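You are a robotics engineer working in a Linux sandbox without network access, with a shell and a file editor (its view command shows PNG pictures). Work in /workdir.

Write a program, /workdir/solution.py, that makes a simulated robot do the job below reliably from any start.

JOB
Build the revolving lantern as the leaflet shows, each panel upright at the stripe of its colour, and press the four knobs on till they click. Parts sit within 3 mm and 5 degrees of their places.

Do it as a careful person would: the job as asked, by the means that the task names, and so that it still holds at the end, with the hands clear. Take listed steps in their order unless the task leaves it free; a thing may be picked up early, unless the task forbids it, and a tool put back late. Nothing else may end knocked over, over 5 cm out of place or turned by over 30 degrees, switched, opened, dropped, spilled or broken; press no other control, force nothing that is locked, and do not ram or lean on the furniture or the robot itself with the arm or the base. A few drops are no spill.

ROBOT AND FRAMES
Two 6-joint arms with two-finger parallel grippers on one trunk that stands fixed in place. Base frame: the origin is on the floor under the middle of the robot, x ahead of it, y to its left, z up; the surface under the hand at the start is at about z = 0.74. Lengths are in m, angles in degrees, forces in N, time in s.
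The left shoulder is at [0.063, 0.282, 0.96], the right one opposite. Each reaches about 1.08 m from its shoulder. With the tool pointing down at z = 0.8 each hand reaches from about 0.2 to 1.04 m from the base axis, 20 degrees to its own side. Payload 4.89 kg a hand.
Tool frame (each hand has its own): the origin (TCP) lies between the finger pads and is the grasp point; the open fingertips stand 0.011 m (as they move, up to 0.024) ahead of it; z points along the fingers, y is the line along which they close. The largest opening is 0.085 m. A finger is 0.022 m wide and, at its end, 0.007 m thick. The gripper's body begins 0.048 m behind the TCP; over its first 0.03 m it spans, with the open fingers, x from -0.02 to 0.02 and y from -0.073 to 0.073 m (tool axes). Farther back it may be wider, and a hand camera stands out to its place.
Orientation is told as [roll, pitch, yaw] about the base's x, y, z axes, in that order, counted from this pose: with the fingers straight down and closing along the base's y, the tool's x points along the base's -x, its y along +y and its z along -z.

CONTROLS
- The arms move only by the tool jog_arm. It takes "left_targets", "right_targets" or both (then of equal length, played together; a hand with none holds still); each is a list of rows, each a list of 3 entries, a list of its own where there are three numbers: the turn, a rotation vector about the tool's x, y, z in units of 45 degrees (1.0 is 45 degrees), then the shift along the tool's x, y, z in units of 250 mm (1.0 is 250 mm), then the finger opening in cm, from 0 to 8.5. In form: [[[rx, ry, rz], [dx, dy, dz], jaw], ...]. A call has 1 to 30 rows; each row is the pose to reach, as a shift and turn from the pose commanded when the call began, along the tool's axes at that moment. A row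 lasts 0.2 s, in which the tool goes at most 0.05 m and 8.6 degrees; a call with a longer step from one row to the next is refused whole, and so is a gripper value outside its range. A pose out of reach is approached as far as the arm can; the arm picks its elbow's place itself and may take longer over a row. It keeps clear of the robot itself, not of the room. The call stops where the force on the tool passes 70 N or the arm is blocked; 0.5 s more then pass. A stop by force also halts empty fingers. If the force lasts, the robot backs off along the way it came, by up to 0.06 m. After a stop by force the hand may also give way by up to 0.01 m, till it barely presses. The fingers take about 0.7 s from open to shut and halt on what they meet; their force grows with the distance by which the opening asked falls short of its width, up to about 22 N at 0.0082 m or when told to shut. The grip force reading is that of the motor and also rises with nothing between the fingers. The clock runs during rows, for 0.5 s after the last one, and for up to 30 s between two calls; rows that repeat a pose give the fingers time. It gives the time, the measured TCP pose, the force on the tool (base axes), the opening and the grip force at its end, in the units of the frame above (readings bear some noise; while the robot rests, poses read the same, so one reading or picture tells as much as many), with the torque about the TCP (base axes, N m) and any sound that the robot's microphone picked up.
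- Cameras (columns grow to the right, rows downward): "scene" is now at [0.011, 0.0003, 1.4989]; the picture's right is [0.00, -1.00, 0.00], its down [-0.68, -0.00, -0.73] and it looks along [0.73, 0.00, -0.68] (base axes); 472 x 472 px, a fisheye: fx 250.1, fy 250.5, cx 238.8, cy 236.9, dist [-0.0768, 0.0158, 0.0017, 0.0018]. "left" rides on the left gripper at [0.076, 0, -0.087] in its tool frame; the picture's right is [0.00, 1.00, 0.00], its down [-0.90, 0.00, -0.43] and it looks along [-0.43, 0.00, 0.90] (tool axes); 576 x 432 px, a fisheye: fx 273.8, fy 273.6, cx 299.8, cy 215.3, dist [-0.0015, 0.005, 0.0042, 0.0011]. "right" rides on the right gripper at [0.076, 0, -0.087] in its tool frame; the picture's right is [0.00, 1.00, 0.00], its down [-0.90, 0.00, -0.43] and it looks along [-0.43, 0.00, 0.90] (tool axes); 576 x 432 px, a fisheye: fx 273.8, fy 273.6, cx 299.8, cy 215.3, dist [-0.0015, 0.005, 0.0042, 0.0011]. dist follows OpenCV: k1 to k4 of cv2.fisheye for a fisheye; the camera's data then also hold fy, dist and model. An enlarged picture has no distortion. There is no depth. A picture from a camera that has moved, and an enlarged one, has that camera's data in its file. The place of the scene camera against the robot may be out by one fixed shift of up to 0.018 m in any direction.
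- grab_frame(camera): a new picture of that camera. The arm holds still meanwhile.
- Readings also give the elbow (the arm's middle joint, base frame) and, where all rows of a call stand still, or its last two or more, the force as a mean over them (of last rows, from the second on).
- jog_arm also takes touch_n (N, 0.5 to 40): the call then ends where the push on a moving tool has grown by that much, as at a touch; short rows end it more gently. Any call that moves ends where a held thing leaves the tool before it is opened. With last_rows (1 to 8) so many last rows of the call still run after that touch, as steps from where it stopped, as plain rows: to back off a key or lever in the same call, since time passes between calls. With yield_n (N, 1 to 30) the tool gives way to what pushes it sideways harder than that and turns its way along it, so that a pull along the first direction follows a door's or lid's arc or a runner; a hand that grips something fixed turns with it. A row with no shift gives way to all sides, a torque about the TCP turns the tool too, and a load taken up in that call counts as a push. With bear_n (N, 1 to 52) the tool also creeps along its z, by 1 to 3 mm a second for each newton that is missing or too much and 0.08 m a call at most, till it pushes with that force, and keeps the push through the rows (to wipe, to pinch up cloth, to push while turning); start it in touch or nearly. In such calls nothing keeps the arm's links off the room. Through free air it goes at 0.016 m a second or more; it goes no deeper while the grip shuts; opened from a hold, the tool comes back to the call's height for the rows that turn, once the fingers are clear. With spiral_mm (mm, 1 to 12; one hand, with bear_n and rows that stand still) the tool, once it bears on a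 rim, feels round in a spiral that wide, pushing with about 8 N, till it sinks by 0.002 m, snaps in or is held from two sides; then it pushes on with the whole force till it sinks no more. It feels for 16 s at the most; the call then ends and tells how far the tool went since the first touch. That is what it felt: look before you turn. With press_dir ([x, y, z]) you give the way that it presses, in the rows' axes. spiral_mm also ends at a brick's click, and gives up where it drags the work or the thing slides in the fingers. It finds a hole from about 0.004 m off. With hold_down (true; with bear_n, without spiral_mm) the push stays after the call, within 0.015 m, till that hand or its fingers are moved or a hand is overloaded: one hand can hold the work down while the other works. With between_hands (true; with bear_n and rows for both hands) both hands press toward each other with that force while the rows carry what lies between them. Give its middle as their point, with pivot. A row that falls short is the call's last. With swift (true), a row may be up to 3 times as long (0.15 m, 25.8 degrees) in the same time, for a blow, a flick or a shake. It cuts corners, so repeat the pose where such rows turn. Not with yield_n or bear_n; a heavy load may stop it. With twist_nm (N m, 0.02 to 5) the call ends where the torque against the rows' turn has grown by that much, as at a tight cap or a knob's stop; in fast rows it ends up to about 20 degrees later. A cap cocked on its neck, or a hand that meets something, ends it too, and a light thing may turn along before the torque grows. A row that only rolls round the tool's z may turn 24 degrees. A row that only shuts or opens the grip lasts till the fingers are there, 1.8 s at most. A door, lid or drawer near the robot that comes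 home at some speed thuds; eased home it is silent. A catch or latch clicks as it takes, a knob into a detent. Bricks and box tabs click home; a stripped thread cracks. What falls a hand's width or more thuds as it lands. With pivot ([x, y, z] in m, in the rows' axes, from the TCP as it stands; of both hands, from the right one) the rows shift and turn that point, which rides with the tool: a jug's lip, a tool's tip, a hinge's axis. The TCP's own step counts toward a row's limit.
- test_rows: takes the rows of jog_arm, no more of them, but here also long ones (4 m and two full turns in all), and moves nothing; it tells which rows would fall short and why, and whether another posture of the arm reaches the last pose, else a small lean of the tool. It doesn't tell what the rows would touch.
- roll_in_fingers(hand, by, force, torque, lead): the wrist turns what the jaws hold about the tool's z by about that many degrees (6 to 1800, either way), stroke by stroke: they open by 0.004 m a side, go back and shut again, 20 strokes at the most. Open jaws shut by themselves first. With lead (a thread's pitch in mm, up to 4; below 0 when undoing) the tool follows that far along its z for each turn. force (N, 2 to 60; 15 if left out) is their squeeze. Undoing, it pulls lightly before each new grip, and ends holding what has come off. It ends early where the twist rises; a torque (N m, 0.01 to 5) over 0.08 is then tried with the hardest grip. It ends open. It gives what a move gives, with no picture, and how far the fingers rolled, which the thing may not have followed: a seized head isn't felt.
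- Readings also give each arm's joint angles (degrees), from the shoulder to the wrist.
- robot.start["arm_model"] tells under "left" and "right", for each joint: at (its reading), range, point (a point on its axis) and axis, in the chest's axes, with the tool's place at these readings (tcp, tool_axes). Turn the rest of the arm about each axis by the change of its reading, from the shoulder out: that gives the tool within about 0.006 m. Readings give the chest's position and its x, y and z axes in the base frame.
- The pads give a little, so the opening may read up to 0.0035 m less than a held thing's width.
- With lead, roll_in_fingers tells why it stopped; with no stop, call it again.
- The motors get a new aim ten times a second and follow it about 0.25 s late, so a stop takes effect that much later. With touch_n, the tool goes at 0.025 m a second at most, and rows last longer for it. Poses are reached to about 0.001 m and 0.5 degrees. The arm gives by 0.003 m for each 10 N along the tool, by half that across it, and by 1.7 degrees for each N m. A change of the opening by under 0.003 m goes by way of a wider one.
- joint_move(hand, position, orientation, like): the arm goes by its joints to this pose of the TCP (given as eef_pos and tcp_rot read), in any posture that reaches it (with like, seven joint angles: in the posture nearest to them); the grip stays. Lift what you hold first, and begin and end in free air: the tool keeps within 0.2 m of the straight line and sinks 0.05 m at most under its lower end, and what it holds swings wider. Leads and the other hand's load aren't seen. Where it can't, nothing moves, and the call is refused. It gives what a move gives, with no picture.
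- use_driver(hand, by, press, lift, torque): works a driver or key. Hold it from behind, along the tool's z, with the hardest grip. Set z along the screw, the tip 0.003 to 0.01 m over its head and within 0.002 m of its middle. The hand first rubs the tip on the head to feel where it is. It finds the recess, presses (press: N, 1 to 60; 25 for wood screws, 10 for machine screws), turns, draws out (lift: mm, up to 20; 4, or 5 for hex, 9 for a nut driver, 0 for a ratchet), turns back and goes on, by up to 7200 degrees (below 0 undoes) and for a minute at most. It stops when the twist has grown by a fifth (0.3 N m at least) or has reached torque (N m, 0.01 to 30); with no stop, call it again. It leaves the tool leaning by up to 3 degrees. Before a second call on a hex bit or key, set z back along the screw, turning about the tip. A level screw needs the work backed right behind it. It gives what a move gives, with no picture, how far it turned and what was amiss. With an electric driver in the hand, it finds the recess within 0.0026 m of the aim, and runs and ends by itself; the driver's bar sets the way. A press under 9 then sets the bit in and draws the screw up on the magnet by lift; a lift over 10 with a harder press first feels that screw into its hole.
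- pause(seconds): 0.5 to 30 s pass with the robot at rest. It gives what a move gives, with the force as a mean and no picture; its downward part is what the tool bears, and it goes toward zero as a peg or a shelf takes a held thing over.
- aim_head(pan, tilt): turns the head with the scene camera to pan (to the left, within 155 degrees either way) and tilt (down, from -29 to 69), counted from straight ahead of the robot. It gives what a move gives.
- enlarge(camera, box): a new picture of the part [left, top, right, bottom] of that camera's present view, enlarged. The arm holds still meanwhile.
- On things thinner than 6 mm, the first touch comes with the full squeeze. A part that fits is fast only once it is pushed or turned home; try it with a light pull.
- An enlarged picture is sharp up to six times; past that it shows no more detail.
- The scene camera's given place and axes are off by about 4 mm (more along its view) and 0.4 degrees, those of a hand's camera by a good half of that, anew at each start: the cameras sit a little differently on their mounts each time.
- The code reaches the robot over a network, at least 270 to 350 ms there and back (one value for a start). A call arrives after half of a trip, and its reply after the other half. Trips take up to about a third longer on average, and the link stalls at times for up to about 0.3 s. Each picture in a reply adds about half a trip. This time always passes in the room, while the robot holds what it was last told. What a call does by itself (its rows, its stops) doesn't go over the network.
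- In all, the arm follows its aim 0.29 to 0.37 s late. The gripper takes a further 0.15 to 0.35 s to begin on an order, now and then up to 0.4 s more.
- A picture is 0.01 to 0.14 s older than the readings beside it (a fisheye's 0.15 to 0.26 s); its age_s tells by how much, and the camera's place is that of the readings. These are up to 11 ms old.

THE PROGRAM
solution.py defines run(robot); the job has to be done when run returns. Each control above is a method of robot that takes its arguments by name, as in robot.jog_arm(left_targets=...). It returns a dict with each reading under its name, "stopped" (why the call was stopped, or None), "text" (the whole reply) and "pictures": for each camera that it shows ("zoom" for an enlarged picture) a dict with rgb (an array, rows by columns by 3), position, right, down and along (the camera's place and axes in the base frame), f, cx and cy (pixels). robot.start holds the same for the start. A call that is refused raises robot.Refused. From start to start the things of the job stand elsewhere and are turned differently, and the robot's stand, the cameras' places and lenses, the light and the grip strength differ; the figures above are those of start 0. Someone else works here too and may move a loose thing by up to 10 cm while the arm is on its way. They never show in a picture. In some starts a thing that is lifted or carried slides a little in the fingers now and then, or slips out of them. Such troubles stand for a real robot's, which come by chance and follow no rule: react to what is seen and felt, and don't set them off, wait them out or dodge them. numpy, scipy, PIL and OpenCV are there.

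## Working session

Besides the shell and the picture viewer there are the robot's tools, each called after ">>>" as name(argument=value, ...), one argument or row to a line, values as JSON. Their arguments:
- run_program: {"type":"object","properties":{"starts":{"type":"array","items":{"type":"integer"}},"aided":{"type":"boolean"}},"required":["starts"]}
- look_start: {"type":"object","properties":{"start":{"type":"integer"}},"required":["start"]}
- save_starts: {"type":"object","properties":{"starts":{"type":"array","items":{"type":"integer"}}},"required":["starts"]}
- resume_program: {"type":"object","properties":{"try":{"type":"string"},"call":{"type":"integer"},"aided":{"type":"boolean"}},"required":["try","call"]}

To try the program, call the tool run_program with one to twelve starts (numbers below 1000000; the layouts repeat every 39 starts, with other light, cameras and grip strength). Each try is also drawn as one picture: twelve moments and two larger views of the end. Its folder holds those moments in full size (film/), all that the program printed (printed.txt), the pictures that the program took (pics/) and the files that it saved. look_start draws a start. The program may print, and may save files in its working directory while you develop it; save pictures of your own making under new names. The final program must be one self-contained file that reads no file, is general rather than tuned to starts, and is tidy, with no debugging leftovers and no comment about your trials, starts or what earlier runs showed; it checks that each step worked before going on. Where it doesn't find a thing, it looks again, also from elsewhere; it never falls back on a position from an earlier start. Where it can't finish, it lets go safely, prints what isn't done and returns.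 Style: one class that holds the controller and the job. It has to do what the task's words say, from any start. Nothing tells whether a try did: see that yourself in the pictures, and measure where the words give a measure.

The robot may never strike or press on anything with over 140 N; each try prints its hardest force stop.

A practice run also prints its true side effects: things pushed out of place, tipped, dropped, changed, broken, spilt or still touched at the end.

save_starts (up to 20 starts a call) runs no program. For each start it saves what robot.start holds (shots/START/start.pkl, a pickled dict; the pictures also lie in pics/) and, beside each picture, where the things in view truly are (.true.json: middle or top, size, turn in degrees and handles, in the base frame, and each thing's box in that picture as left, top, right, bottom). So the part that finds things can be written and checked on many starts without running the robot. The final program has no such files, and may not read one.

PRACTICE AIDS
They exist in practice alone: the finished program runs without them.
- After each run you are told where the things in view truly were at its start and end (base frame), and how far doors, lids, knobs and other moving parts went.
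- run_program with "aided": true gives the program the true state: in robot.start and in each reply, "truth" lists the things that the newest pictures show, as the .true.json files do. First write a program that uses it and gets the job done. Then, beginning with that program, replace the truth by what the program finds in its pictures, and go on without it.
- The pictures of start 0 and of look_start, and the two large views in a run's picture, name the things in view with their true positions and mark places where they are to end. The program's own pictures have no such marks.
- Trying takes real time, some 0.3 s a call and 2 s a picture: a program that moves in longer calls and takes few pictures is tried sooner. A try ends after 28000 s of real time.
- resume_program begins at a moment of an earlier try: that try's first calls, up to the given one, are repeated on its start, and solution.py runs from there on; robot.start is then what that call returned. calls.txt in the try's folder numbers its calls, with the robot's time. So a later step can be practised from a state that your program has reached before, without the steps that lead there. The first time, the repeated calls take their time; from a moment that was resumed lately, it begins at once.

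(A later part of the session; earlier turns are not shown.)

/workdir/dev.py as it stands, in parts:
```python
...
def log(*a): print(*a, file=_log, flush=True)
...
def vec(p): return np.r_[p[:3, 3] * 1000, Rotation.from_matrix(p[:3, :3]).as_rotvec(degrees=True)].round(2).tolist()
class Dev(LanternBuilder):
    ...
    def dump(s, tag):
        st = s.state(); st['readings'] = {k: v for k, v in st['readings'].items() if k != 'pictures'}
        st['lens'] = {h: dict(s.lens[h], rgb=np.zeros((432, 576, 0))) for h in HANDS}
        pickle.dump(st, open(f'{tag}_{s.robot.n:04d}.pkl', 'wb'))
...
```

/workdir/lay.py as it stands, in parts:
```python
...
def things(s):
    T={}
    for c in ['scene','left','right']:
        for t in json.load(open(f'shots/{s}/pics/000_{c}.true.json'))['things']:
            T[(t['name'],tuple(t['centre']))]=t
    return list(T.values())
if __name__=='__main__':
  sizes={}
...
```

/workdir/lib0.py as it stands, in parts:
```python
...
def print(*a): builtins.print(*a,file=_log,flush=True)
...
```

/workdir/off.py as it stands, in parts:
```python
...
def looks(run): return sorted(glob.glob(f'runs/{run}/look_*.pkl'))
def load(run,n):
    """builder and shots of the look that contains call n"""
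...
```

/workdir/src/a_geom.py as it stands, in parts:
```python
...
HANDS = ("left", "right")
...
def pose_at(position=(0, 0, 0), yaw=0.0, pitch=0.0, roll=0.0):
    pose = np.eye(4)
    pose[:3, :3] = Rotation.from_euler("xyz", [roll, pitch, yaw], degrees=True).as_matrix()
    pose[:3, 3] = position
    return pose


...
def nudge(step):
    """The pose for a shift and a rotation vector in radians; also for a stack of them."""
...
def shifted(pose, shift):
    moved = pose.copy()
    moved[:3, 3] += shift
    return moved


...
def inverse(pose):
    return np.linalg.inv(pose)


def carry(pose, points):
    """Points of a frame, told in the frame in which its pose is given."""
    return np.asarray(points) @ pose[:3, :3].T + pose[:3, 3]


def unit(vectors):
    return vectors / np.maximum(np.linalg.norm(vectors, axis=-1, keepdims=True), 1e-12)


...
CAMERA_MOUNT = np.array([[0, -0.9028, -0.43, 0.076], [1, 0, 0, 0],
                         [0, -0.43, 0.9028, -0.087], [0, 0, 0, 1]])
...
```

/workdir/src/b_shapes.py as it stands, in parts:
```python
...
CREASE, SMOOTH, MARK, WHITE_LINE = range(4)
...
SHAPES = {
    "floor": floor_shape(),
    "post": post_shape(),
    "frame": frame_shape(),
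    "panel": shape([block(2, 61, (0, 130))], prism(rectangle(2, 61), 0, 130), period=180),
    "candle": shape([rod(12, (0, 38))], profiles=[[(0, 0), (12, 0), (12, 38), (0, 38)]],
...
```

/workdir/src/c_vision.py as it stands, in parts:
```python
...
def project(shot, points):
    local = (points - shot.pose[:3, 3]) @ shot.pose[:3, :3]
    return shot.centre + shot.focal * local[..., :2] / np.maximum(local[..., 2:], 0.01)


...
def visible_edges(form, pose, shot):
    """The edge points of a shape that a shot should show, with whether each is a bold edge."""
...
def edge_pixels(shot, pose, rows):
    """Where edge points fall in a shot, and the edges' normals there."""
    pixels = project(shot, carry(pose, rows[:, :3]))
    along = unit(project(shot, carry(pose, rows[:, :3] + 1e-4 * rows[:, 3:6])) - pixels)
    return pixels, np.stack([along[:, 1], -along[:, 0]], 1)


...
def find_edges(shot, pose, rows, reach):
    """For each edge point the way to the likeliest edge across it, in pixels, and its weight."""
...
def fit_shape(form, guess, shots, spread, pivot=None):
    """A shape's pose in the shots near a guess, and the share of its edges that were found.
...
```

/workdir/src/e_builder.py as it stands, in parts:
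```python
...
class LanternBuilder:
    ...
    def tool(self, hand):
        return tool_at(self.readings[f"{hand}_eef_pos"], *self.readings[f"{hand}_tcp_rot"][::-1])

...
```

>>> run_program(
  starts=[1,2,3,6,7,8,9,11,13,15,16,19],
)

```text
start 1: the program ran to its end; ended at 176 s after 69 calls; force stops 0; side effects: none; picture: runs/018_start1/film.png
truly, at the start (base frame, m): stub candle middle [0.795, -0.474, 0.759], turned 83.0 degrees; picture drum middle [1.009, 0.168, 0.784], turned -21.0 degrees; grooved post middle [0.774, -0.168, 0.836], turned -111.0 degrees; grooved post middle [0.756, -0.216, 0.836], turned -111.0 degrees; grooved post middle [0.737, -0.265, 0.836], turned -111.0 degrees; grooved post middle [0.719, -0.313, 0.836], turned -111.0 degrees; red blossom panel middle [0.752, 0.199, 0.813], turned -75.0 degrees; yellow butterfly panel middle [0.67, 0.177, 0.813], turned -75.0 degrees; green lotus panel middle [0.792, 0.21, 0.813], turned -75.0 degrees; blue moon panel middle [0.711, 0.188, 0.813], turned -75.0 degrees; top frame middle [0.939, -0.325, 0.744], turned 38.0 degrees; corner knob middle [0.748, 0.408, 0.752], turned 154.0 degrees; corner knob middle [0.879, 0.288, 0.752], turned -159.0 degrees; corner knob middle [0.822, 0.358, 0.752], turned 112.0 degrees; panel block middle [0.735, 0.195, 0.753], turned -75.0 degrees
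truly, at the end (base frame, m): stub candle middle [0.795, -0.474, 0.759], turned 83.0 degrees; picture drum middle [1.009, 0.168, 0.784], turned -21.0 degrees; grooved post middle [0.774, -0.168, 0.836], turned -111.0 degrees; grooved post middle [0.756, -0.216, 0.836], turned -111.0 degrees; grooved post middle [0.737, -0.265, 0.836], turned -111.0 degrees; grooved post middle [0.719, -0.313, 0.836], turned -111.0 degrees; red blossom panel middle [0.752, 0.199, 0.813], turned -75.0 degrees; yellow butterfly panel middle [0.67, 0.177, 0.813], turned -75.0 degrees; green lotus panel middle [0.792, 0.21, 0.813], turned -75.0 degrees; blue moon panel middle [0.711, 0.188, 0.813], turned -75.0 degrees; top frame middle [0.939, -0.325, 0.744], turned 38.0 degrees; corner knob middle [0.748, 0.408, 0.752], turned 154.0 degrees; corner knob middle [0.812, 0.514, 0.752], turned 61.0 degrees; corner knob middle [0.879, 0.288, 0.752], turned -159.0 degrees; corner knob middle [0.822, 0.358, 0.752], turned 112.0 degrees; post block middle [0.746, -0.241, 0.755], turned -111.0 degrees

start 2: the program ran to its end; ended at 169 s after 66 calls; force stops 0; side effects: none; picture: runs/018_start2/film.png
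truly, at the start (base frame, m): stub candle middle [0.814, -0.276, 0.759], turned -75.0 degrees; picture drum middle [0.913, 0.378, 0.784], turned 153.0 degrees; grooved post middle [0.722, -0.24, 0.836], turned -94.0 degrees; grooved post middle [0.718, -0.292, 0.836], turned -94.0 degrees; grooved post middle [0.715, -0.344, 0.836], turned -94.0 degrees; grooved post middle [0.711, -0.396, 0.836], turned -94.0 degrees; red blossom panel middle [0.944, 0.095, 0.813], turned -101.0 degrees; yellow butterfly panel middle [0.862, 0.11, 0.813], turned -101.0 degrees; green lotus panel middle [0.986, 0.087, 0.813], turned -101.0 degrees; blue moon panel middle [0.903, 0.103, 0.813], turned -101.0 degrees; top frame middle [0.756, -0.593, 0.744], turned -177.0 degrees; corner knob middle [0.741, 0.201, 0.752], turned 96.0 degrees; corner knob middle [0.829, 0.395, 0.752], turned -4.0 degrees; corner knob middle [0.866, 0.225, 0.752], turned -93.0 degrees; corner knob middle [0.81, 0.298, 0.752], turned 173.0 degrees; post block middle [0.717, -0.318, 0.755], turned -94.0 degrees
truly, at the end (base frame, m): stub candle middle [0.814, -0.276, 0.759], turned -75.0 degrees; picture drum middle [0.913, 0.378, 0.784], turned 153.0 degrees; grooved post middle [0.722, -0.24, 0.836], turned -94.0 degrees; grooved post middle [0.718, -0.292, 0.836], turned -94.0 degrees; grooved post middle [0.715, -0.344, 0.836], turned -94.0 degrees; grooved post middle [0.711, -0.396, 0.836], turned -94.0 degrees; red blossom panel middle [0.944, 0.095, 0.813], turned -101.0 degrees; yellow butterfly panel middle [0.862, 0.11, 0.813], turned -101.0 degrees; green lotus panel middle [0.986, 0.087, 0.813], turned -101.0 degrees; blue moon panel middle [0.903, 0.103, 0.813], turned -101.0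 degrees; top frame middle [0.756, -0.593, 0.744], turned -177.0 degrees; corner knob middle [0.741, 0.201, 0.752], turned 96.0 degrees; corner knob middle [0.829, 0.395, 0.752], turned -4.0 degrees; corner knob middle [0.866, 0.225, 0.752], turned -93.0 degrees; corner knob middle [0.81, 0.298, 0.752], turned 173.0 degrees; lantern floor middle [0.875, -0.12, 0.808], turned -90.0 degrees

start 3: the program ran to its end; ended at 175 s after 66 calls; force stops 0; side effects: none; picture: runs/018_start3/film.png
truly, at the start (base frame, m): stub candle middle [0.985, -0.454, 0.759], turned 70.0 degrees; picture drum middle [0.989, 0.514, 0.784], turned 86.0 degrees; grooved post middle [0.75, -0.075, 0.836], turned -70.0 degrees; grooved post middle [0.767, -0.124, 0.836], turned -70.0 degrees; grooved post middle [0.785, -0.173, 0.836], turned -70.0 degrees; grooved post middle [0.803, -0.222, 0.836], turned -70.0 degrees; red blossom panel middle [0.89, 0.312, 0.813], turned -84.0 degrees; yellow butterfly panel middle [0.807, 0.303, 0.813], turned -84.0 degrees; green lotus panel middle [0.932, 0.316, 0.813], turned -84.0 degrees; blue moon panel middle [0.848, 0.307, 0.813], turned -84.0 degrees; top frame middle [1.065, -0.23, 0.744], turned -130.0 degrees; corner knob middle [0.755, 0.455, 0.752], turned 172.0 degrees; corner knob middle [0.794, 0.588, 0.752], turned 175.0 degrees; corner knob middle [0.73, 0.349, 0.752], turned -98.0 degrees; corner knob middle [0.854, 0.481, 0.752], turned -101.0 degrees; post block middle [0.776, -0.148, 0.755], turned -70.0 degrees
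truly, at the end (base frame, m): stub candle middle [0.985, -0.454, 0.759], turned 70.0 degrees; picture drum middle [0.989, 0.514, 0.784], turned 86.0 degrees; grooved post middle [0.75, -0.075, 0.836], turned -70.0 degrees; grooved post middle [0.767, -0.124, 0.836], turned -70.0 degrees; grooved post middle [0.785, -0.173, 0.836], turned -70.0 degrees; grooved post middle [0.803, -0.222, 0.836], turned -70.0 degrees; red blossom panel middle [0.89, 0.312, 0.813], turned -84.0 degrees; yellow butterfly panel middle [0.807, 0.303, 0.813], turned -84.0 degrees; green lotus panel middle [0.932, 0.316, 0.813], turned -84.0 degrees; blue moon panel middle [0.848, 0.307, 0.813], turned -84.0 degrees; top frame middle [1.065, -0.23, 0.744], turned -130.0 degrees; corner knob middle [0.755, 0.455, 0.752], turned 172.0 degrees; corner knob middle [0.794, 0.588, 0.752], turned 175.0 degrees; corner knob middle [0.73, 0.349, 0.752], turned -98.0 degrees; corner knob middle [0.854, 0.481, 0.752], turned -101.0 degrees; post block middle [0.776, -0.148, 0.755], turned -70.0 degrees

start 6: the program ran to its end; ended at 440 s after 170 calls; force stops 0; side effects: none; picture: runs/018_start6/film.png
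truly, at the start (base frame, m): stub candle middle [0.645, -0.241, 0.759], turned -138.0 degrees; picture drum middle [0.716, 0.3, 0.784], turned 120.0 degrees; grooved post middle [0.749, -0.196, 0.836], turned -84.0 degrees; grooved post middle [0.755, -0.248, 0.836], turned -84.0 degrees; grooved post middle [0.76, -0.3, 0.836], turned -84.0 degrees; grooved post middle [0.765, -0.352, 0.836], turned -84.0 degrees; red blossom panel middle [0.928, 0.243, 0.813], turned -89.0 degrees; yellow butterfly panel middle [0.844, 0.241, 0.813], turned -89.0 degrees; green lotus panel middle [0.97, 0.244, 0.813], turned -89.0 degrees; blue moon panel middle [0.886, 0.242, 0.813], turned -89.0 degrees; top frame middle [0.934, -0.216, 0.744], turned -54.0 degrees; corner knob middle [0.671, 0.396, 0.752], turned -120.0 degrees; corner knob middle [0.718, 0.525, 0.752], turned -152.0 degrees; corner knob middle [0.807, 0.428, 0.752], turned -45.0 degrees; corner knob middle [0.921, 0.525, 0.752], turned -102.0 degrees; post block middle [0.757, -0.274, 0.755], turned -84.0 degrees
truly, at the end (base frame, m): stub candle middle [0.645, -0.241, 0.759], turned -138.0 degrees; picture drum middle [0.716, 0.3, 0.784], turned 120.0 degrees; grooved post middle [0.749, -0.196, 0.836], turned -84.0 degrees; grooved post middle [0.755, -0.248, 0.836], turned -84.0 degrees; grooved post middle [0.76, -0.3, 0.836], turned -84.0 degrees; grooved post middle [0.765, -0.352, 0.836], turned -84.0 degrees; red blossom panel middle [0.928, 0.243, 0.813], turned -89.0 degrees; yellow butterfly panel middle [0.844, 0.241, 0.813], turned -89.0 degrees; green lotus panel middle [0.97, 0.244, 0.813], turned -89.0 degrees; blue moon panel middle [0.886, 0.242, 0.813], turned -89.0 degrees;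 top frame middle [0.934, -0.216, 0.744], turned -54.0 degrees; corner knob middle [0.671, 0.396, 0.752], turned -120.0 degrees; corner knob middle [0.718, 0.525, 0.752], turned -152.0 degrees; corner knob middle [0.807, 0.428, 0.752], turned -45.0 degrees; corner knob middle [0.921, 0.525, 0.752], turned -102.0 degrees; lantern floor middle [0.825, 0.03, 0.808], turned -90.0 degrees
e "solution.py", line 1366, in run
    try: experiment(b)
         ~~~~~~~~~~^^^
  File "solution.py", line 1371, in experiment
    b.prepare()
    ~~~~~~~~~^^
  File "solution.py", line 1300, in prepare
    self.calibrate()
    ~~~~~~~~~~~~~~^^
  File "solution.py", line 1119, in calibrate
    raise RuntimeError("the lantern's floor was not found")
RuntimeError: the lantern's floor was not found

start 7: the program ran to its end; ended at 182 s after 71 calls; force stops 0; side effects: none; picture: runs/018_start7/film.png
truly, at the start (base frame, m): stub candle middle [0.683, -0.377, 0.759], turned -29.0 degrees; picture drum middle [0.957, 0.284, 0.784], turned 125.0 degrees; grooved post middle [0.793, -0.273, 0.836], turned -77.0 degrees; grooved post middle [0.804, -0.324, 0.836], turned -77.0 degrees; grooved post middle [0.816, -0.374, 0.836], turned -77.0 degrees; grooved post middle [0.827, -0.425, 0.836], turned -77.0 degrees; red blossom panel middle [0.808, 0.084, 0.813], turned -86.0 degrees; yellow butterfly panel middle [0.724, 0.077, 0.813], turned -86.0 degrees; green lotus panel middle [0.85, 0.087, 0.813], turned -86.0 degrees; blue moon panel middle [0.766, 0.08, 0.813], turned -86.0 degrees; top frame middle [0.783, -0.634, 0.744], turned -1.0 degrees; corner knob middle [0.737, 0.194, 0.752], turned 106.0 degrees; corner knob middle [0.777, 0.326, 0.752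], turned -73.0 degrees; corner knob middle [0.846, 0.225, 0.752], turned 81.0 degrees; corner knob middle [0.693, 0.288, 0.752], turned -111.0 degrees; panel block middle [0.79, 0.082, 0.753], turned -86.0 degrees
truly, at the end (base frame, m): stub candle middle [0.683, -0.377, 0.759], turned -29.0 degrees; picture drum middle [0.957, 0.284, 0.784], turned 125.0 degrees; grooved post middle [0.793, -0.273, 0.836], turned -77.0 degrees; grooved post middle [0.804, -0.324, 0.836], turned -77.0 degrees; grooved post middle [0.816, -0.374, 0.836], turned -77.0 degrees; grooved post middle [0.827, -0.425, 0.836], turned -77.0 degrees; red blossom panel middle [0.808, 0.084, 0.813], turned -86.0 degrees; yellow butterfly panel middle [0.724, 0.077, 0.813], turned -86.0 degrees; green lotus panel middle [0.85, 0.087, 0.813], turned -86.0 degrees; blue moon panel middle [0.766, 0.08, 0.813], turned -86.0 degrees; top frame middle [0.783, -0.634, 0.744], turned -1.0 degrees; corner knob middle [0.737, 0.194, 0.752], turned 106.0 degrees; corner knob middle [0.777, 0.326, 0.752], turned -73.0 degrees; corner knob middle [0.846, 0.225, 0.752], turned 81.0 degrees; corner knob middle [0.693, 0.288, 0.752], turned -111.0 degrees; lantern floor middle [0.825, -0.12, 0.808], turned -90.0 degrees

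start 8: the program ran to its end; ended at 176 s after 70 calls; force stops 0; side effects: none; picture: runs/018_start8/film.png
truly, at the start (base frame, m): stub candle middle [0.837, -0.24, 0.759], turned 146.0 degrees; picture drum middle [0.991, 0.328, 0.784], turned 39.0 degrees; grooved post middle [0.767, -0.119, 0.836], turned -90.0 degrees; grooved post middle [0.767, -0.171, 0.836], turned -90.0 degrees; grooved post middle [0.767, -0.223, 0.836], turned -90.0 degrees; grooved post middle [0.766, -0.275, 0.836], turned -90.0 degrees; red blossom panel middle [0.844, 0.266, 0.813], turned -90.0 degrees; yellow butterfly panel middle [0.76, 0.267, 0.813], turned -90.0 degrees; green lotus panel middle [0.886, 0.266, 0.813], turned -90.0 degrees; blue moon panel middle [0.802, 0.266, 0.813], turned -90.0 degrees; top frame middle [1.007, -0.198, 0.744], turned -50.0 degrees; corner knob middle [0.702, 0.313, 0.752], turned -121.0 degrees; corner knob middle [0.671, 0.355, 0.752], turned 32.0 degrees; corner knob middle [0.736, 0.399, 0.752], turned -73.0 degrees; corner knob middle [0.782, 0.49, 0.752], turned 30.0 degrees; panel block middle [0.827, 0.266, 0.753], turned -90.0 degrees
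truly, at the end (base frame, m): stub candle middle [0.837, -0.24, 0.759], turned 146.0 degrees; picture drum middle [0.991, 0.328, 0.784], turned 39.0 degrees; grooved post middle [0.767, -0.119, 0.836], turned -90.0 degrees; grooved post middle [0.767, -0.171, 0.836], turned -90.0 degrees; grooved post middle [0.767, -0.223, 0.836], turned -90.0 degrees; grooved post middle [0.766, -0.275, 0.836], turned -90.0 degrees; red blossom panel middle [0.844, 0.266, 0.813], turned -90.0 degrees; yellow butterfly panel middle [0.76, 0.267, 0.813], turned -90.0 degrees; green lotus panel middle [0.886, 0.266, 0.813], turned -90.0 degrees; blue moon panel middle [0.802, 0.266, 0.813], turned -90.0 degrees; top frame middle [1.007, -0.198, 0.744], turned -50.0 degrees; corner knob middle [0.702, 0.313, 0.752], turned -121.0 degrees; corner knob middle [0.671, 0.355, 0.752], turned 32.0 degrees; corner knob middle [0.736, 0.399, 0.752], turned -73.0 degrees; corner knob middle [0.782, 0.49, 0.752], turned 30.0 degrees; post block middle [0.767, -0.197, 0.755], turned -90.0 degrees

start 9: the program ran to its end; ended at 439 s after 171 calls; force stops 0; side effects: none; picture: runs/018_start9/film.png
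truly, at the start (base frame, m): stub candle middle [0.763, -0.557, 0.759], turned -166.0 degrees; picture drum middle [0.714, 0.195, 0.784], turned -163.0 degrees; grooved post middle [0.71, -0.212, 0.836], turned -73.0 degrees; grooved post middle [0.725, -0.262, 0.836], turned -73.0 degrees; grooved post middle [0.74, -0.311, 0.836], turned -73.0 degrees; grooved post middle [0.755, -0.361, 0.836], turned -73.0 degrees; red blossom panel middle [0.96, 0.213, 0.813], turned -101.0 degrees; yellow butterfly panel middle [0.878, 0.229, 0.813], turned -101.0 degrees; green lotus panel middle [1.001, 0.205, 0.813], turned -101.0 degrees; blue moon panel middle [0.919, 0.221, 0.813], turned -101.0 degrees; top frame middle [0.922, -0.319, 0.744], turned 58.0 degrees; corner knob middle [0.658, 0.302, 0.752], turned -122.0 degrees; corner knob middle [0.671, 0.344, 0.752], turned -21.0 degrees; corner knob middle [0.762, 0.335, 0.752], turned 97.0 degrees; corner knob middle [0.844, 0.423, 0.752], turned 97.0 degrees; post block middle [0.733, -0.287, 0.755], turned -73.0 degrees
truly, at the end (base frame, m): stub candle middle [0.763, -0.557, 0.759], turned -166.0 degrees; picture drum middle [0.714, 0.195, 0.784], turned -163.0 degrees; grooved post middle [0.71, -0.212, 0.836], turned -73.0 degrees; grooved post middle [0.725, -0.262, 0.836], turned -73.0 degrees; grooved post middle [0.74, -0.311, 0.836], turned -73.0 degrees; grooved post middle [0.755, -0.361, 0.836], turned -73.0 degrees; red blossom panel middle [0.96, 0.213, 0.813], turned -101.0 degrees; yellow butterfly panel middle [0.878, 0.229, 0.813], turned -101.0 degrees; green lotus panel middle [1.001, 0.205, 0.813], turned -101.0 degrees; blue moon panel middle [0.919, 0.221, 0.813], turned -101.0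 degrees; top frame middle [0.922, -0.319, 0.744], turned 58.0 degrees; corner knob middle [0.658, 0.302, 0.752], turned -122.0 degrees; corner knob middle [0.671, 0.344, 0.752], turned -21.0 degrees; corner knob middle [0.762, 0.335, 0.752], turned 97.0 degrees; corner knob middle [0.844, 0.423, 0.752], turned 97.0 degrees; lantern floor middle [0.825, -0.02, 0.808], turned -90.0 degrees
e "solution.py", line 1366, in run
    try: experiment(b)
         ~~~~~~~~~~^^^
  File "solution.py", line 1371, in experiment
    b.prepare()
    ~~~~~~~~~^^
  File "solution.py", line 1300, in prepare
    self.calibrate()
    ~~~~~~~~~~~~~~^^
  File "solution.py", line 1119, in calibrate
    raise RuntimeError("the lantern's floor was not found")
RuntimeError: the lantern's floor was not found

start 11: the program ran to its end; ended at 176 s after 69 calls; force stops 0; side effects: none; picture: runs/018_start11/film.png
truly, at the start (base frame, m): stub candle middle [0.773, -0.431, 0.759], turned 76.0 degrees; picture drum middle [0.977, 0.434, 0.784], turned -14.0 degrees; grooved post middle [0.73, -0.162, 0.836], turned -63.0 degrees; grooved post middle [0.754, -0.208, 0.836], turned -63.0 degrees; grooved post middle [0.778, -0.254, 0.836], turned -63.0 degrees; grooved post middle [0.802, -0.301, 0.836], turned -63.0 degrees; red blossom panel middle [0.892, 0.236, 0.813], turned -86.0 degrees; yellow butterfly panel middle [0.808, 0.23, 0.813], turned -86.0 degrees; green lotus panel middle [0.934, 0.239, 0.813], turned -86.0 degrees; blue moon panel middle [0.85, 0.233, 0.813], turned -86.0 degrees; top frame middle [1.006, -0.286, 0.744], turned 52.0 degrees; corner knob middle [0.715, 0.218, 0.752], turned -86.0 degrees; corner knob middle [0.735, 0.464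, 0.752], turned -124.0 degrees; corner knob middle [0.819, 0.434, 0.752], turned -176.0 degrees; corner knob middle [0.722, 0.347, 0.752], turned -117.0 degrees; post block middle [0.766, -0.231, 0.755], turned -63.0 degrees
truly, at the end (base frame, m): stub candle middle [0.773, -0.431, 0.759], turned 76.0 degrees; picture drum middle [0.977, 0.434, 0.784], turned -14.0 degrees; grooved post middle [0.73, -0.162, 0.836], turned -63.0 degrees; grooved post middle [0.754, -0.208, 0.836], turned -63.0 degrees; grooved post middle [0.778, -0.254, 0.836], turned -63.0 degrees; grooved post middle [0.802, -0.301, 0.836], turned -63.0 degrees; red blossom panel middle [0.892, 0.236, 0.813], turned -86.0 degrees; yellow butterfly panel middle [0.808, 0.23, 0.813], turned -86.0 degrees; green lotus panel middle [0.934, 0.239, 0.813], turned -86.0 degrees; blue moon panel middle [0.85, 0.233, 0.813], turned -86.0 degrees; top frame middle [1.006, -0.286, 0.744], turned 52.0 degrees; corner knob middle [0.715, 0.218, 0.752], turned -86.0 degrees; corner knob middle [0.735, 0.464, 0.752], turned -124.0 degrees; corner knob middle [0.819, 0.434, 0.752], turned -176.0 degrees; corner knob middle [0.722, 0.347, 0.752], turned -117.0 degrees; post block middle [0.766, -0.231, 0.755], turned -63.0 degrees

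start 13: the program ran to its end; ended at 493 s after 193 calls; force stops 0; side effects: none; picture: runs/018_start13/film.png
truly, at the start (base frame, m): stub candle middle [0.858, -0.312, 0.759], turned -39.0 degrees; picture drum middle [1.041, 0.418, 0.784], turned 70.0 degrees; grooved post middle [0.761, -0.174, 0.836], turned -99.0 degrees; grooved post middle [0.753, -0.226, 0.836], turned -99.0 degrees; grooved post middle [0.745, -0.277, 0.836], turned -99.0 degrees; grooved post middle [0.737, -0.328, 0.836], turned -99.0 degrees; red blossom panel middle [0.795, 0.259, 0.813], turned -77.0 degrees; yellow butterfly panel middle [0.713, 0.24, 0.813], turned -77.0 degrees; green lotus panel middle [0.836, 0.269, 0.813], turned -77.0 degrees; blue moon panel middle [0.754, 0.249, 0.813], turned -77.0 degrees; top frame middle [0.96, -0.194, 0.744], turned 90.0 degrees; corner knob middle [0.68, 0.405, 0.752], turned 96.0 degrees; corner knob middle [0.832, 0.441, 0.752], turned -88.0 degrees; corner knob middle [0.928, 0.378, 0.752], turned -117.0 degrees; corner knob middle [0.745, 0.475, 0.752], turned -13.0 degrees; panel block middle [0.778, 0.255, 0.753], turned -77.0 degrees
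truly, at the end (base frame, m): stub candle middle [0.858, -0.312, 0.759], turned -39.0 degrees; picture drum middle [1.041, 0.418, 0.784], turned 70.0 degrees; grooved post middle [0.761, -0.174, 0.836], turned -99.0 degrees; grooved post middle [0.753, -0.226, 0.836], turned -99.0 degrees; grooved post middle [0.745, -0.277, 0.836], turned -99.0 degrees; grooved post middle [0.737, -0.328, 0.836], turned -99.0 degrees; red blossom panel middle [0.795, 0.259, 0.813], turned -77.0 degrees; yellow butterfly panel middle [0.713, 0.24, 0.813], turned -77.0 degrees; green lotus panel middle [0.836, 0.269, 0.813], turned -77.0 degrees; blue moon panel middle [0.754, 0.249, 0.813], turned -77.0 degrees; top frame middle [0.96, -0.194, 0.744], turned 90.0 degrees; corner knob middle [0.68, 0.405, 0.752], turned 96.0 degrees; corner knob middle [0.832, 0.441, 0.752], turned -88.0 degrees; corner knob middle [0.928, 0.378, 0.752], turned -117.0 degrees; corner knob middle [0.745, 0.475, 0.752], turned -13.0 degrees; post block middle [0.749, -0.251, 0.755], turned -99.0 degrees

start 15: the program ran to its end; ended at 180 s after 69 calls; force stops 0; side effects: none; picture: runs/018_start15/film.png
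truly, at the start (base frame, m): stub candle middle [0.646, -0.422, 0.759], turned -152.0 degrees; picture drum middle [1.062, 0.334, 0.784], turned 30.0 degrees; grooved post middle [0.758, -0.227, 0.836], turned -87.0 degrees; grooved post middle [0.761, -0.279, 0.836], turned -87.0 degrees; grooved post middle [0.763, -0.331, 0.836], turned -87.0 degrees; grooved post middle [0.766, -0.383, 0.836], turned -87.0 degrees; red blossom panel middle [0.931, 0.118, 0.813], turned -94.0 degrees; yellow butterfly panel middle [0.847, 0.124, 0.813], turned -94.0 degrees; green lotus panel middle [0.973, 0.116, 0.813], turned -94.0 degrees; blue moon panel middle [0.889, 0.121, 0.813], turned -94.0 degrees; top frame middle [0.935, -0.271, 0.744], turned 171.0 degrees; corner knob middle [0.759, 0.074, 0.752], turned -150.0 degrees; corner knob middle [0.745, 0.413, 0.752], turned -26.0 degrees; corner knob middle [0.657, 0.194, 0.752], turned 154.0 degrees; corner knob middle [0.734, 0.301, 0.752], turned 38.0 degrees; post block middle [0.762, -0.305, 0.755], turned -87.0 degrees
truly, at the end (base frame, m): stub candle middle [0.646, -0.422, 0.759], turned -152.0 degrees; picture drum middle [1.062, 0.334, 0.784], turned 30.0 degrees; grooved post middle [0.758, -0.227, 0.836], turned -87.0 degrees; grooved post middle [0.761, -0.279, 0.836], turned -87.0 degrees; grooved post middle [0.763, -0.331, 0.836], turned -87.0 degrees; grooved post middle [0.766, -0.383, 0.836], turned -87.0 degrees; red blossom panel middle [0.931, 0.118, 0.813], turned -94.0 degrees; yellow butterfly panel middle [0.847, 0.124, 0.813], turned -94.0 degrees; green lotus panel middle [0.973, 0.116, 0.813], turned -94.0 degrees; blue moon panel middle [0.889, 0.121, 0.813], turned -94.0 degrees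; top frame middle [0.935, -0.271, 0.744], turned 171.0 degrees; corner knob middle [0.759, 0.074, 0.752], turned -150.0 degrees; corner knob middle [0.745, 0.413, 0.752], turned -26.0 degrees; corner knob middle [0.657, 0.194, 0.752], turned 154.0 degrees; corner knob middle [0.734, 0.301, 0.752], turned 38.0 degrees; lantern floor middle [0.825, -0.07, 0.808], turned -90.0 degrees

start 16: the program ran to its end; ended at 175 s after 69 calls; force stops 0; side effects: none; picture: runs/018_start16/film.png
truly, at the start (base frame, m): stub candle middle [0.717, -0.106, 0.759], turned -13.0 degrees; picture drum middle [1.006, 0.258, 0.784], turned -142.0 degrees; grooved post middle [0.844, -0.209, 0.836], turned -98.0 degrees; grooved post middle [0.836, -0.26, 0.836], turned -98.0 degrees; grooved post middle [0.828, -0.312, 0.836], turned -98.0 degrees; grooved post middle [0.821, -0.363, 0.836], turned -98.0 degrees; red blossom panel middle [0.832, 0.192, 0.813], turned -77.0 degrees; yellow butterfly panel middle [0.75, 0.173, 0.813], turned -77.0 degrees; green lotus panel middle [0.873, 0.202, 0.813], turned -77.0 degrees; blue moon panel middle [0.791, 0.183, 0.813], turned -77.0 degrees; top frame middle [1.009, -0.225, 0.744], turned -87.0 degrees; corner knob middle [0.752, 0.355, 0.752], turned -106.0 degrees; corner knob middle [0.924, 0.44, 0.752], turned 159.0 degrees; corner knob middle [0.834, 0.341, 0.752], turned -177.0 degrees; corner knob middle [0.978, 0.404, 0.752], turned -144.0 degrees; panel block middle [0.815, 0.188, 0.753], turned -77.0 degrees
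truly, at the end (base frame, m): stub candle middle [0.717, -0.106, 0.759], turned -13.0 degrees; picture drum middle [1.006, 0.258, 0.784], turned -142.0 degrees; grooved post middle [0.844, -0.209, 0.836], turned -98.0 degrees; grooved post middle [0.836, -0.26, 0.836], turned -98.0 degrees; grooved post middle [0.828, -0.312, 0.836], turned -98.0 degrees; grooved post middle [0.821, -0.363, 0.836], turned -98.0 degrees; red blossom panel middle [0.832, 0.192, 0.813], turned -77.0 degrees; yellow butterfly panel middle [0.75, 0.173, 0.813], turned -77.0 degrees; green lotus panel middle [0.873, 0.202, 0.813], turned -77.0 degrees; blue moon panel middle [0.791, 0.183, 0.813], turned -77.0 degrees; top frame middle [1.009, -0.225, 0.744], turned -87.0 degrees; corner knob middle [0.752, 0.355, 0.752], turned -106.0 degrees; corner knob middle [0.924, 0.44, 0.752], turned 159.0 degrees; corner knob middle [0.834, 0.341, 0.752], turned -177.0 degrees; corner knob middle [0.978, 0.404, 0.752], turned -144.0 degrees; lantern floor middle [0.875, -0.02, 0.808], turned -90.0 degrees

start 19: the program ran to its end; ended at 180 s after 69 calls; force stops 0; side effects: none; picture: runs/018_start19/film.png
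truly, at the start (base frame, m): stub candle middle [0.73, -0.442, 0.759], turned -145.0 degrees; picture drum middle [1.045, 0.359, 0.784], turned -92.0 degrees; grooved post middle [0.667, -0.18, 0.836], turned -88.0 degrees; grooved post middle [0.669, -0.232, 0.836], turned -88.0 degrees; grooved post middle [0.67, -0.284, 0.836], turned -88.0 degrees; grooved post middle [0.672, -0.336, 0.836], turned -88.0 degrees; red blossom panel middle [0.923, 0.17, 0.813], turned -98.0 degrees; yellow butterfly panel middle [0.84, 0.181, 0.813], turned -98.0 degrees; green lotus panel middle [0.965, 0.164, 0.813], turned -98.0 degrees; blue moon panel middle [0.881, 0.176, 0.813], turned -98.0 degrees; top frame middle [0.91, -0.338, 0.744], turned 64.0 degrees; corner knob middle [0.755, 0.375, 0.752], turned 68.0 degrees; corner knob middle [0.755, 0.44, 0.752], turned 22.0 degrees; corner knob middle [0.774, 0.2, 0.752], turned -132.0 degrees; corner knob middle [0.905, 0.413, 0.752], turned -111.0 degrees; post block middle [0.669, -0.258, 0.755], turned -88.0 degrees
truly, at the end (base frame, m): stub candle middle [0.73, -0.442, 0.759], turned -145.0 degrees; picture drum middle [1.045, 0.359, 0.784], turned -92.0 degrees; grooved post middle [0.667, -0.18, 0.836], turned -88.0 degrees; grooved post middle [0.669, -0.232, 0.836], turned -88.0 degrees; grooved post middle [0.67, -0.284, 0.836], turned -88.0 degrees; grooved post middle [0.672, -0.336, 0.836], turned -88.0 degrees; red blossom panel middle [0.923, 0.17, 0.813], turned -98.0 degrees; yellow butterfly panel middle [0.84, 0.181, 0.813], turned -98.0 degrees; green lotus panel middle [0.965, 0.164, 0.813], turned -98.0 degrees; blue moon panel middle [0.881, 0.176, 0.813], turned -98.0 degrees; top frame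 middle [0.91, -0.338, 0.744], turned 64.0 degrees; corner knob middle [0.755, 0.375, 0.752], turned 68.0 degrees; corner knob middle [0.755, 0.44, 0.752], turned 22.0 degrees; corner knob middle [0.774, 0.2, 0.752], turned -132.0 degrees; corner knob middle [0.905, 0.413, 0.752], turned -111.0 degrees; lantern floor middle [0.825, -0.02, 0.808], turned -90.0 degrees
```

```bash
cd /workdir; for s in 1 2 3 6 7 8 9 11 13 15 16 19; do echo "== $s"; grep CALIB runs/018_start$s/log.txt | sed 's/, /,/g'; done
```

```text
== 1
CALIB [824.76,-19.58,739.67,0.0,0.0,0.03] {'left': [-1.95,-0.35,1.02,-0.38,-0.17,0.2],'right': [0.76,-1.09,0.7,-0.26,-0.07,-0.04]} 0.0007983976988740906 12
== 2
CALIB [875.21,-119.89,740.08,0.0,0.0,-0.02] {'left': [2.29,-1.07,-4.47,-0.11,-0.15,-0.1],'right': [0.23,-0.79,-1.24,0.14,-0.18,-0.06]} 0.0006119978970783272 11
== 3
CALIB [874.44,79.41,741.03,0.0,0.0,-0.05] {'left': [0.98,1.86,-3.56,-0.17,0.1,-0.01],'right': [1.63,0.97,2.05,-0.01,-0.02,0.24]} 0.0004750791018590271 11
== 6
CALIB [825.41,30.89,739.77,0.0,0.0,0.13] {'left': [0.61,0.2,-1.21,-0.25,-0.07,-0.28],'right': [0.41,2.69,2.0,-0.03,0.12,-0.13]} 0.0009218041346836904 12
CALIB [825.35,30.96,739.8,0.0,0.0,0.13] {'left': [0.74,0.28,-1.46,-0.26,-0.06,-0.28],'right': [0.47,2.69,2.0,-0.04,0.12,-0.12]} 0.0008781901967482527 12
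CALIB [825.35,30.92,739.77,0.0,0.0,0.14] {'left': [0.67,0.36,-1.41,-0.23,-0.06,-0.29],'right': [0.46,2.69,1.99,-0.03,0.13,-0.13]} 0.0010524437792143494 12
== 7
CALIB [825.43,-120.26,739.58,0.0,0.0,0.03] {'left': [0.99,1.05,-3.72,-0.04,0.04,0.17],'right': [-3.09,-0.56,8.96,-0.01,-0.11,-0.13]} 0.000510500749276266 12
== 8
CALIB [825.58,80.14,739.35,0.0,0.0,0.05] {'left': [0.47,-0.27,-1.0,0.06,-0.0,-0.16],'right': [-1.28,0.26,2.43,0.02,0.1,-0.18]} 0.00032236566161819667 12
== 9
CALIB [824.87,-19.33,739.75,0.0,0.0,-0.01] {'left': [-0.8,2.78,-1.78,0.03,0.08,0.01],'right': [-0.72,-4.44,-0.83,0.06,-0.05,-0.05]} 0.0010780203016619691 12
CALIB [824.92,-19.37,739.55,0.0,0.0,-0.02] {'left': [-0.78,2.69,-1.55,0.01,0.07,0.02],'right': [-0.69,-4.46,-0.73,0.07,-0.06,-0.03]} 0.0009597592286239939 12
CALIB [824.86,-19.43,739.8,0.0,0.0,0.01] {'left': [-0.83,2.83,-1.85,0.02,0.08,-0.01],'right': [-0.86,-4.41,-0.94,0.06,-0.04,-0.05]} 0.0009122892842353549 12
== 11
CALIB [875.28,30.18,739.51,0.0,0.0,-0.01] {'left': [0.95,0.32,-1.05,-0.22,-0.17,0.16],'right': [-0.37,-0.3,0.04,-0.07,-0.29,0.1]} 0.0005142368803456836 12
== 13
CALIB [874.32,30.28,741.24,0.0,0.0,0.03] {'left': [0.04,-0.64,0.62,0.09,-0.05,0.2],'right': [0.49,-0.3,2.94,0.11,-0.05,-0.02]} 0.0008346609162491024 12
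CALIB [874.43,30.31,740.94,0.0,0.0,0.01] {'left': [0.06,-0.75,0.88,0.1,-0.06,0.22],'right': [0.53,-0.49,3.25,0.09,-0.06,0.0]} 0.0009141995526039384 12
CALIB [874.6,30.25,740.87,0.0,0.0,0.04] {'left': [-0.05,-0.66,0.99,0.09,-0.05,0.2],'right': [0.41,-0.53,3.38,0.11,-0.04,-0.02]} 0.0007598085745714326 12
== 15
CALIB [824.54,-70.41,740.7,0.0,0.0,-0.04] {'left': [1.92,-1.27,-1.93,-0.25,0.08,-0.01],'right': [-2.26,3.22,3.91,-0.16,0.13,0.18]} 0.00036185711572283706 12
== 16
CALIB [876.01,-20.32,739.24,0.0,0.0,-0.02] {'left': [0.35,1.4,3.38,0.06,-0.12,-0.37],'right': [2.78,-1.96,2.51,0.1,0.09,0.18]} 0.0004416966771754883 12
== 19
CALIB [826.09,-20.13,738.58,0.0,0.0,-0.05] {'left': [2.27,-1.0,2.55,-0.35,-0.41,0.05],'right': [-0.14,-0.32,-1.73,-0.11,0.31,-0.26]} 0.0003931328416421896 12
```

```bash
cd /workdir && cat > t10.py <<'E'
exec(open('off.py').read())
from multiprocessing import Pool
def getmarks(run):
    L=[int(f[-8:-4]) for f in looks(run)]
    n=int([l for l in open(f'runs/{run}/log.txt') if 'CALIB' in l][0].split()[-1])
    V=[load(run,k) for k in L[2:2+n]]; floor=V[0][0].things['floor'].pose; out=[]
    for b,(shot,) in V:
        f=fit_shape(SHAPES["floor"], floor, [shot], (4, 4, 4, 0.3, 0.3, 1.5)); pose=f.pose
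        rows = visible_edges(SHAPES["floor"], pose, shot)[0]; rows = rows[rows[:, 12] == WHITE_LINE]
        pixels, normals = edge_pixels(shot, pose, rows); offset, weight = find_edges(shot, pose, rows, 1.5)
        w=((weight > 0.5) & (abs(offset) < 0.8))
        s=Record(pose=shot.pose,tool=shot.tool,focal=shot.focal,centre=shot.centre,hand=shot.hand,match=f.match,good=w.mean(),q=b.readings[f'{shot.hand}_joint angles'],lens=b.lens[shot.hand])
        out.append((s,rows[w,:3],(pixels + offset[:, None] * normals)[w],normals[w]))
    return floor,out
if __name__=='__main__':
    S=[1,2,3,6,7,8,9,11,13,15,16,19]
    with Pool(4) as p: R=p.map(getmarks,[f'018_start{s}' for s in S])
    pickle.dump(dict(zip(S,R)),open('marks.pkl','wb'))
E
nproc; time python t10.py
cat > t11.py <<'E'
exec(open('off.py').read())
M=pickle.load(open('marks.pkl','rb'))
def solve(floor,marks,opt,show=False):
    n=len(marks)
    ex=np.r_[[.01*('f' in opt)]*2,[.02*('k' in opt)]*2,([.002*('b' in opt)]*3+[.003*('r' in opt)]*3)*2,[.01*('c' in opt)]*4]+1e-9
    doubt = np.r_[0.01,0.01,.0005,0.01, ([0.002] * 3 + [0.004] * 3) * 2, [0.0003] * 3 * n,ex]
    def mis(x):
        v=x*doubt; E=CAMERA_MOUNT @ nudge(v[4:16].reshape(2, 6)) @ inverse(CAMERA_MOUNT); pose=floor @ nudge([*v[:3], 0, 0, v[3]]); sh=v[16:16+3*n].reshape(-1,3); e=v[16+3*n:]
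        parts=[x]
        for (s,pts,px,nr),d in zip(marks,sh):
            h=HANDS.index(s.hand); B=pose_at((.5,0,.96))@nudge(e[4+6*h:10+6*h])@pose_at((-.5,0,-.96))
            cam=B@s.tool@E[h]@inverse(s.tool)@s.pose; W=carry(shifted(pose,d),pts)
            lens=B@s.tool@E[h]@CAMERA_MOUNT; r=unit(carry(inverse(lens),W)); th=np.arccos(r[:,2:]); u=unit(r[:,:2])*th*(1+e[h]+e[2+h]*th**2)+e[16+2*h:18+2*h]
            th=np.linalg.norm(u,axis=1,keepdims=True); W=carry(lens,np.c_[unit(u)*np.sin(th),np.cos(th)])
            p=project(Record(pose=cam,centre=s.centre,focal=s.focal),W)
            parts.append(((p-px)*nr).sum(1)[::2])
        return np.concatenate(parts)
    r=least_squares(mis,np.zeros(len(doubt))); v=r.x*doubt; sh=v[16:16+3*n].reshape(-1,3)
    if show: print((sh*1e3).round(1).T); print([round(m[0].good,1) for m in marks])
    return f"{opt}: cost {r.cost:.0f} rms {np.sqrt((sh**2).mean())*1e3:.2f} at {vec(floor@nudge([*v[:3],0,0,v[3]]))[:3]} ex {(v[16+3*n:][ex>1e-6]*1e3).round(1)}"
if __name__=='__main__':
  for s in (6,9,13,7):
    print('start',s)
    for opt in ('','f','fk','b','br','fkc'): print(solve(*M[s],opt,opt==''))
E
time python t11.py
```

```text
2
start 6
[[ 0.1  0.2  0.2  0.4  0.1  0.2 -0.1 -0.1 -0.  -0.5 -0.2 -0.2]
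 [-0.2 -0.2 -0.1  0.1  0.2  0.1 -0.3 -0.2 -0.   0.1  0.2  0.4]
 [ 0.   0.2  0.   0.   0.1  0.  -0.  -0.4 -0.5  0.1  0.1  0.3]]
[np.float64(1.0), np.float64(1.0), np.float64(1.0), np.float64(1.0), np.float64(1.0), np.float64(1.0), np.float64(1.0), np.float64(1.0), np.float64(1.0), np.float64(1.0), np.float64(1.0), np.float64(1.0)]
: cost 67 rms 0.22 at [825.45, 30.59, 739.88] ex []
f: cost 67 rms 0.22 at [825.46, 30.59, 739.86] ex [1.4 0. ]
fk: cost 67 rms 0.22 at [825.46, 30.59, 739.86] ex [ 1.3  0.2  0.8 -0.6]
b: cost 63 rms 0.18 at [825.37, 30.62, 739.99] ex [ 0.2  0.   0.1 -0.3  0.1  0.1]
br: cost 54 rms 0.14 at [825.18, 30.2, 739.97] ex [-0.1  0.1  0.7 -2.7  0.7 -0.1 -0.1 -0.  -0.2 -1.8  1.1  0.2]
fkc: cost 66 rms 0.22 at [825.46, 30.6, 739.86] ex [ 1.3  0.2  0.7 -0.7 -2.1 -0.6 -0.6 -1.1]
start 9
[[ 0.2  0.2  0.2  0.4  0.3  0.3 -0.2 -0.3 -0.5 -0.2 -0.4 -0. ]
 [-0.1 -0.2 -0.2  0.2  0.2  0.  -0.1 -0.   0.  -0.   0.1  0. ]
 [-0.   0.3  0.3  0.1 -0.   0.  -0.1 -0.2  0.3 -0.1 -0.4 -0.1]]
[np.float64(1.0), np.float64(1.0), np.float64(1.0), np.float64(1.0), np.float64(1.0), np.float64(1.0), np.float64(1.0), np.float64(1.0), np.float64(1.0), np.float64(1.0), np.float64(1.0), np.float64(1.0)]
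: cost 68 rms 0.23 at [824.84, -19.68, 739.91] ex []
f: cost 68 rms 0.23 at [824.85, -19.67, 739.89] ex [1.4 0.1]
fk: cost 68 rms 0.23 at [824.85, -19.67, 739.89] ex [ 1.  -0.1  1.8  0.8]
b: cost 61 rms 0.13 at [824.86, -19.71, 739.99] ex [ 0.3 -0.   0.5 -0.3  0.  -0.3]
br: cost 56 rms 0.09 at [825.16, -19.86, 740.02] ex [ 0.1  0.2  0.2 -0.8 -2.  -0.2 -0.1 -0.1 -0.6 -0.6 -0.9  0.3]
fkc: cost 67 rms 0.23 at [824.85, -19.67, 739.89] ex [ 1.  -0.2  1.8  1.   0.3 -0.9 -1.2  2.1]
start 13
[[ 0.3 -0.1  0.4  0.2  0.1 -0.  -0.   0.1 -0.2 -0.1 -0.3 -0.3]
 [-0.1 -0.1  0.  -0.1  0.3  0.2 -0.2 -0.1 -0.  -0.1 -0.   0.1]
 [-0.   0.1 -0.   0.   0.1  0.3 -0.  -0.1 -0.3  0.  -0.1  0.2]]
[np.float64(1.0), np.float64(1.0), np.float64(1.0), np.float64(1.0), np.float64(1.0), np.float64(1.0), np.float64(1.0), np.float64(1.0), np.float64(1.0), np.float64(1.0), np.float64(1.0), np.float64(1.0)]
: cost 64 rms 0.17 at [874.97, 30.15, 740.48] ex []
f: cost 63 rms 0.16 at [874.99, 30.15, 740.43] ex [2.4 2.2]
fk: cost 63 rms 0.16 at [874.99, 30.15, 740.44] ex [ 2.6  2.3 -0.7 -0.7]
b: cost 61 rms 0.13 at [874.96, 30.17, 740.08] ex [ 0.2  0.1 -0.5 -0.1  0.  -0.8]
br: cost 60 rms 0.12 at [874.81, 30.07, 740.1] ex [ 0.1  0.3 -0.6 -0.1  0.1 -0.7  0.  -0.2 -1.  -0.9  0.6  0.8]
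fkc: cost 63 rms 0.16 at [874.99, 30.15, 740.43] ex [ 2.6  2.3 -0.8 -0.5 -0.6 -0.5 -0.3  1. ]
start 7
[[-0.  -0.2 -0.1 -0.1 -0.1  0.1  0.   0.2  0.  -0.1  0.2  0.2]
 [-0.  -0.1 -0.1  0.1 -0.1 -0.2  0.1  0.   0.1 -0.1  0.1  0.1]
 [-0.   0.  -0.  -0.  -0.   0.1 -0.  -0.2  0.1  0.1  0.1 -0. ]]
[np.float64(1.0), np.float64(1.0), np.float64(1.0), np.float64(1.0), np.float64(1.0), np.float64(1.0), np.float64(1.0), np.float64(1.0), np.float64(1.0), np.float64(1.0), np.float64(1.0), np.float64(1.0)]
: cost 78 rms 0.11 at [825.16, -120.06, 740.07] ex []
f: cost 76 rms 0.12 at [825.17, -120.07, 740.05] ex [-1.8  3.4]
fk: cost 76 rms 0.12 at [825.17, -120.07, 740.05] ex [-2.   3.3  0.7  0.7]
b: cost 75 rms 0.10 at [824.89, -120.17, 740.09] ex [-0.6 -0.1  0.5  0.6  0.2 -1.9]
br: cost 75 rms 0.10 at [824.92, -120.2, 740.1] ex [-0.5  0.1  0.5 -0.5  0.  -0.3  0.5  0.  -2.1 -0.1 -0.3  0.4]
fkc: cost 76 rms 0.12 at [825.17, -120.07, 740.05] ex [-2.   3.2  0.7  0.7 -0.7 -0.3  0.6  0.6]
real	0m39.240s
user	1m10.993s
sys	0m4.060s

real	1m55.921s
user	2m10.624s
sys	0m0.469s
```

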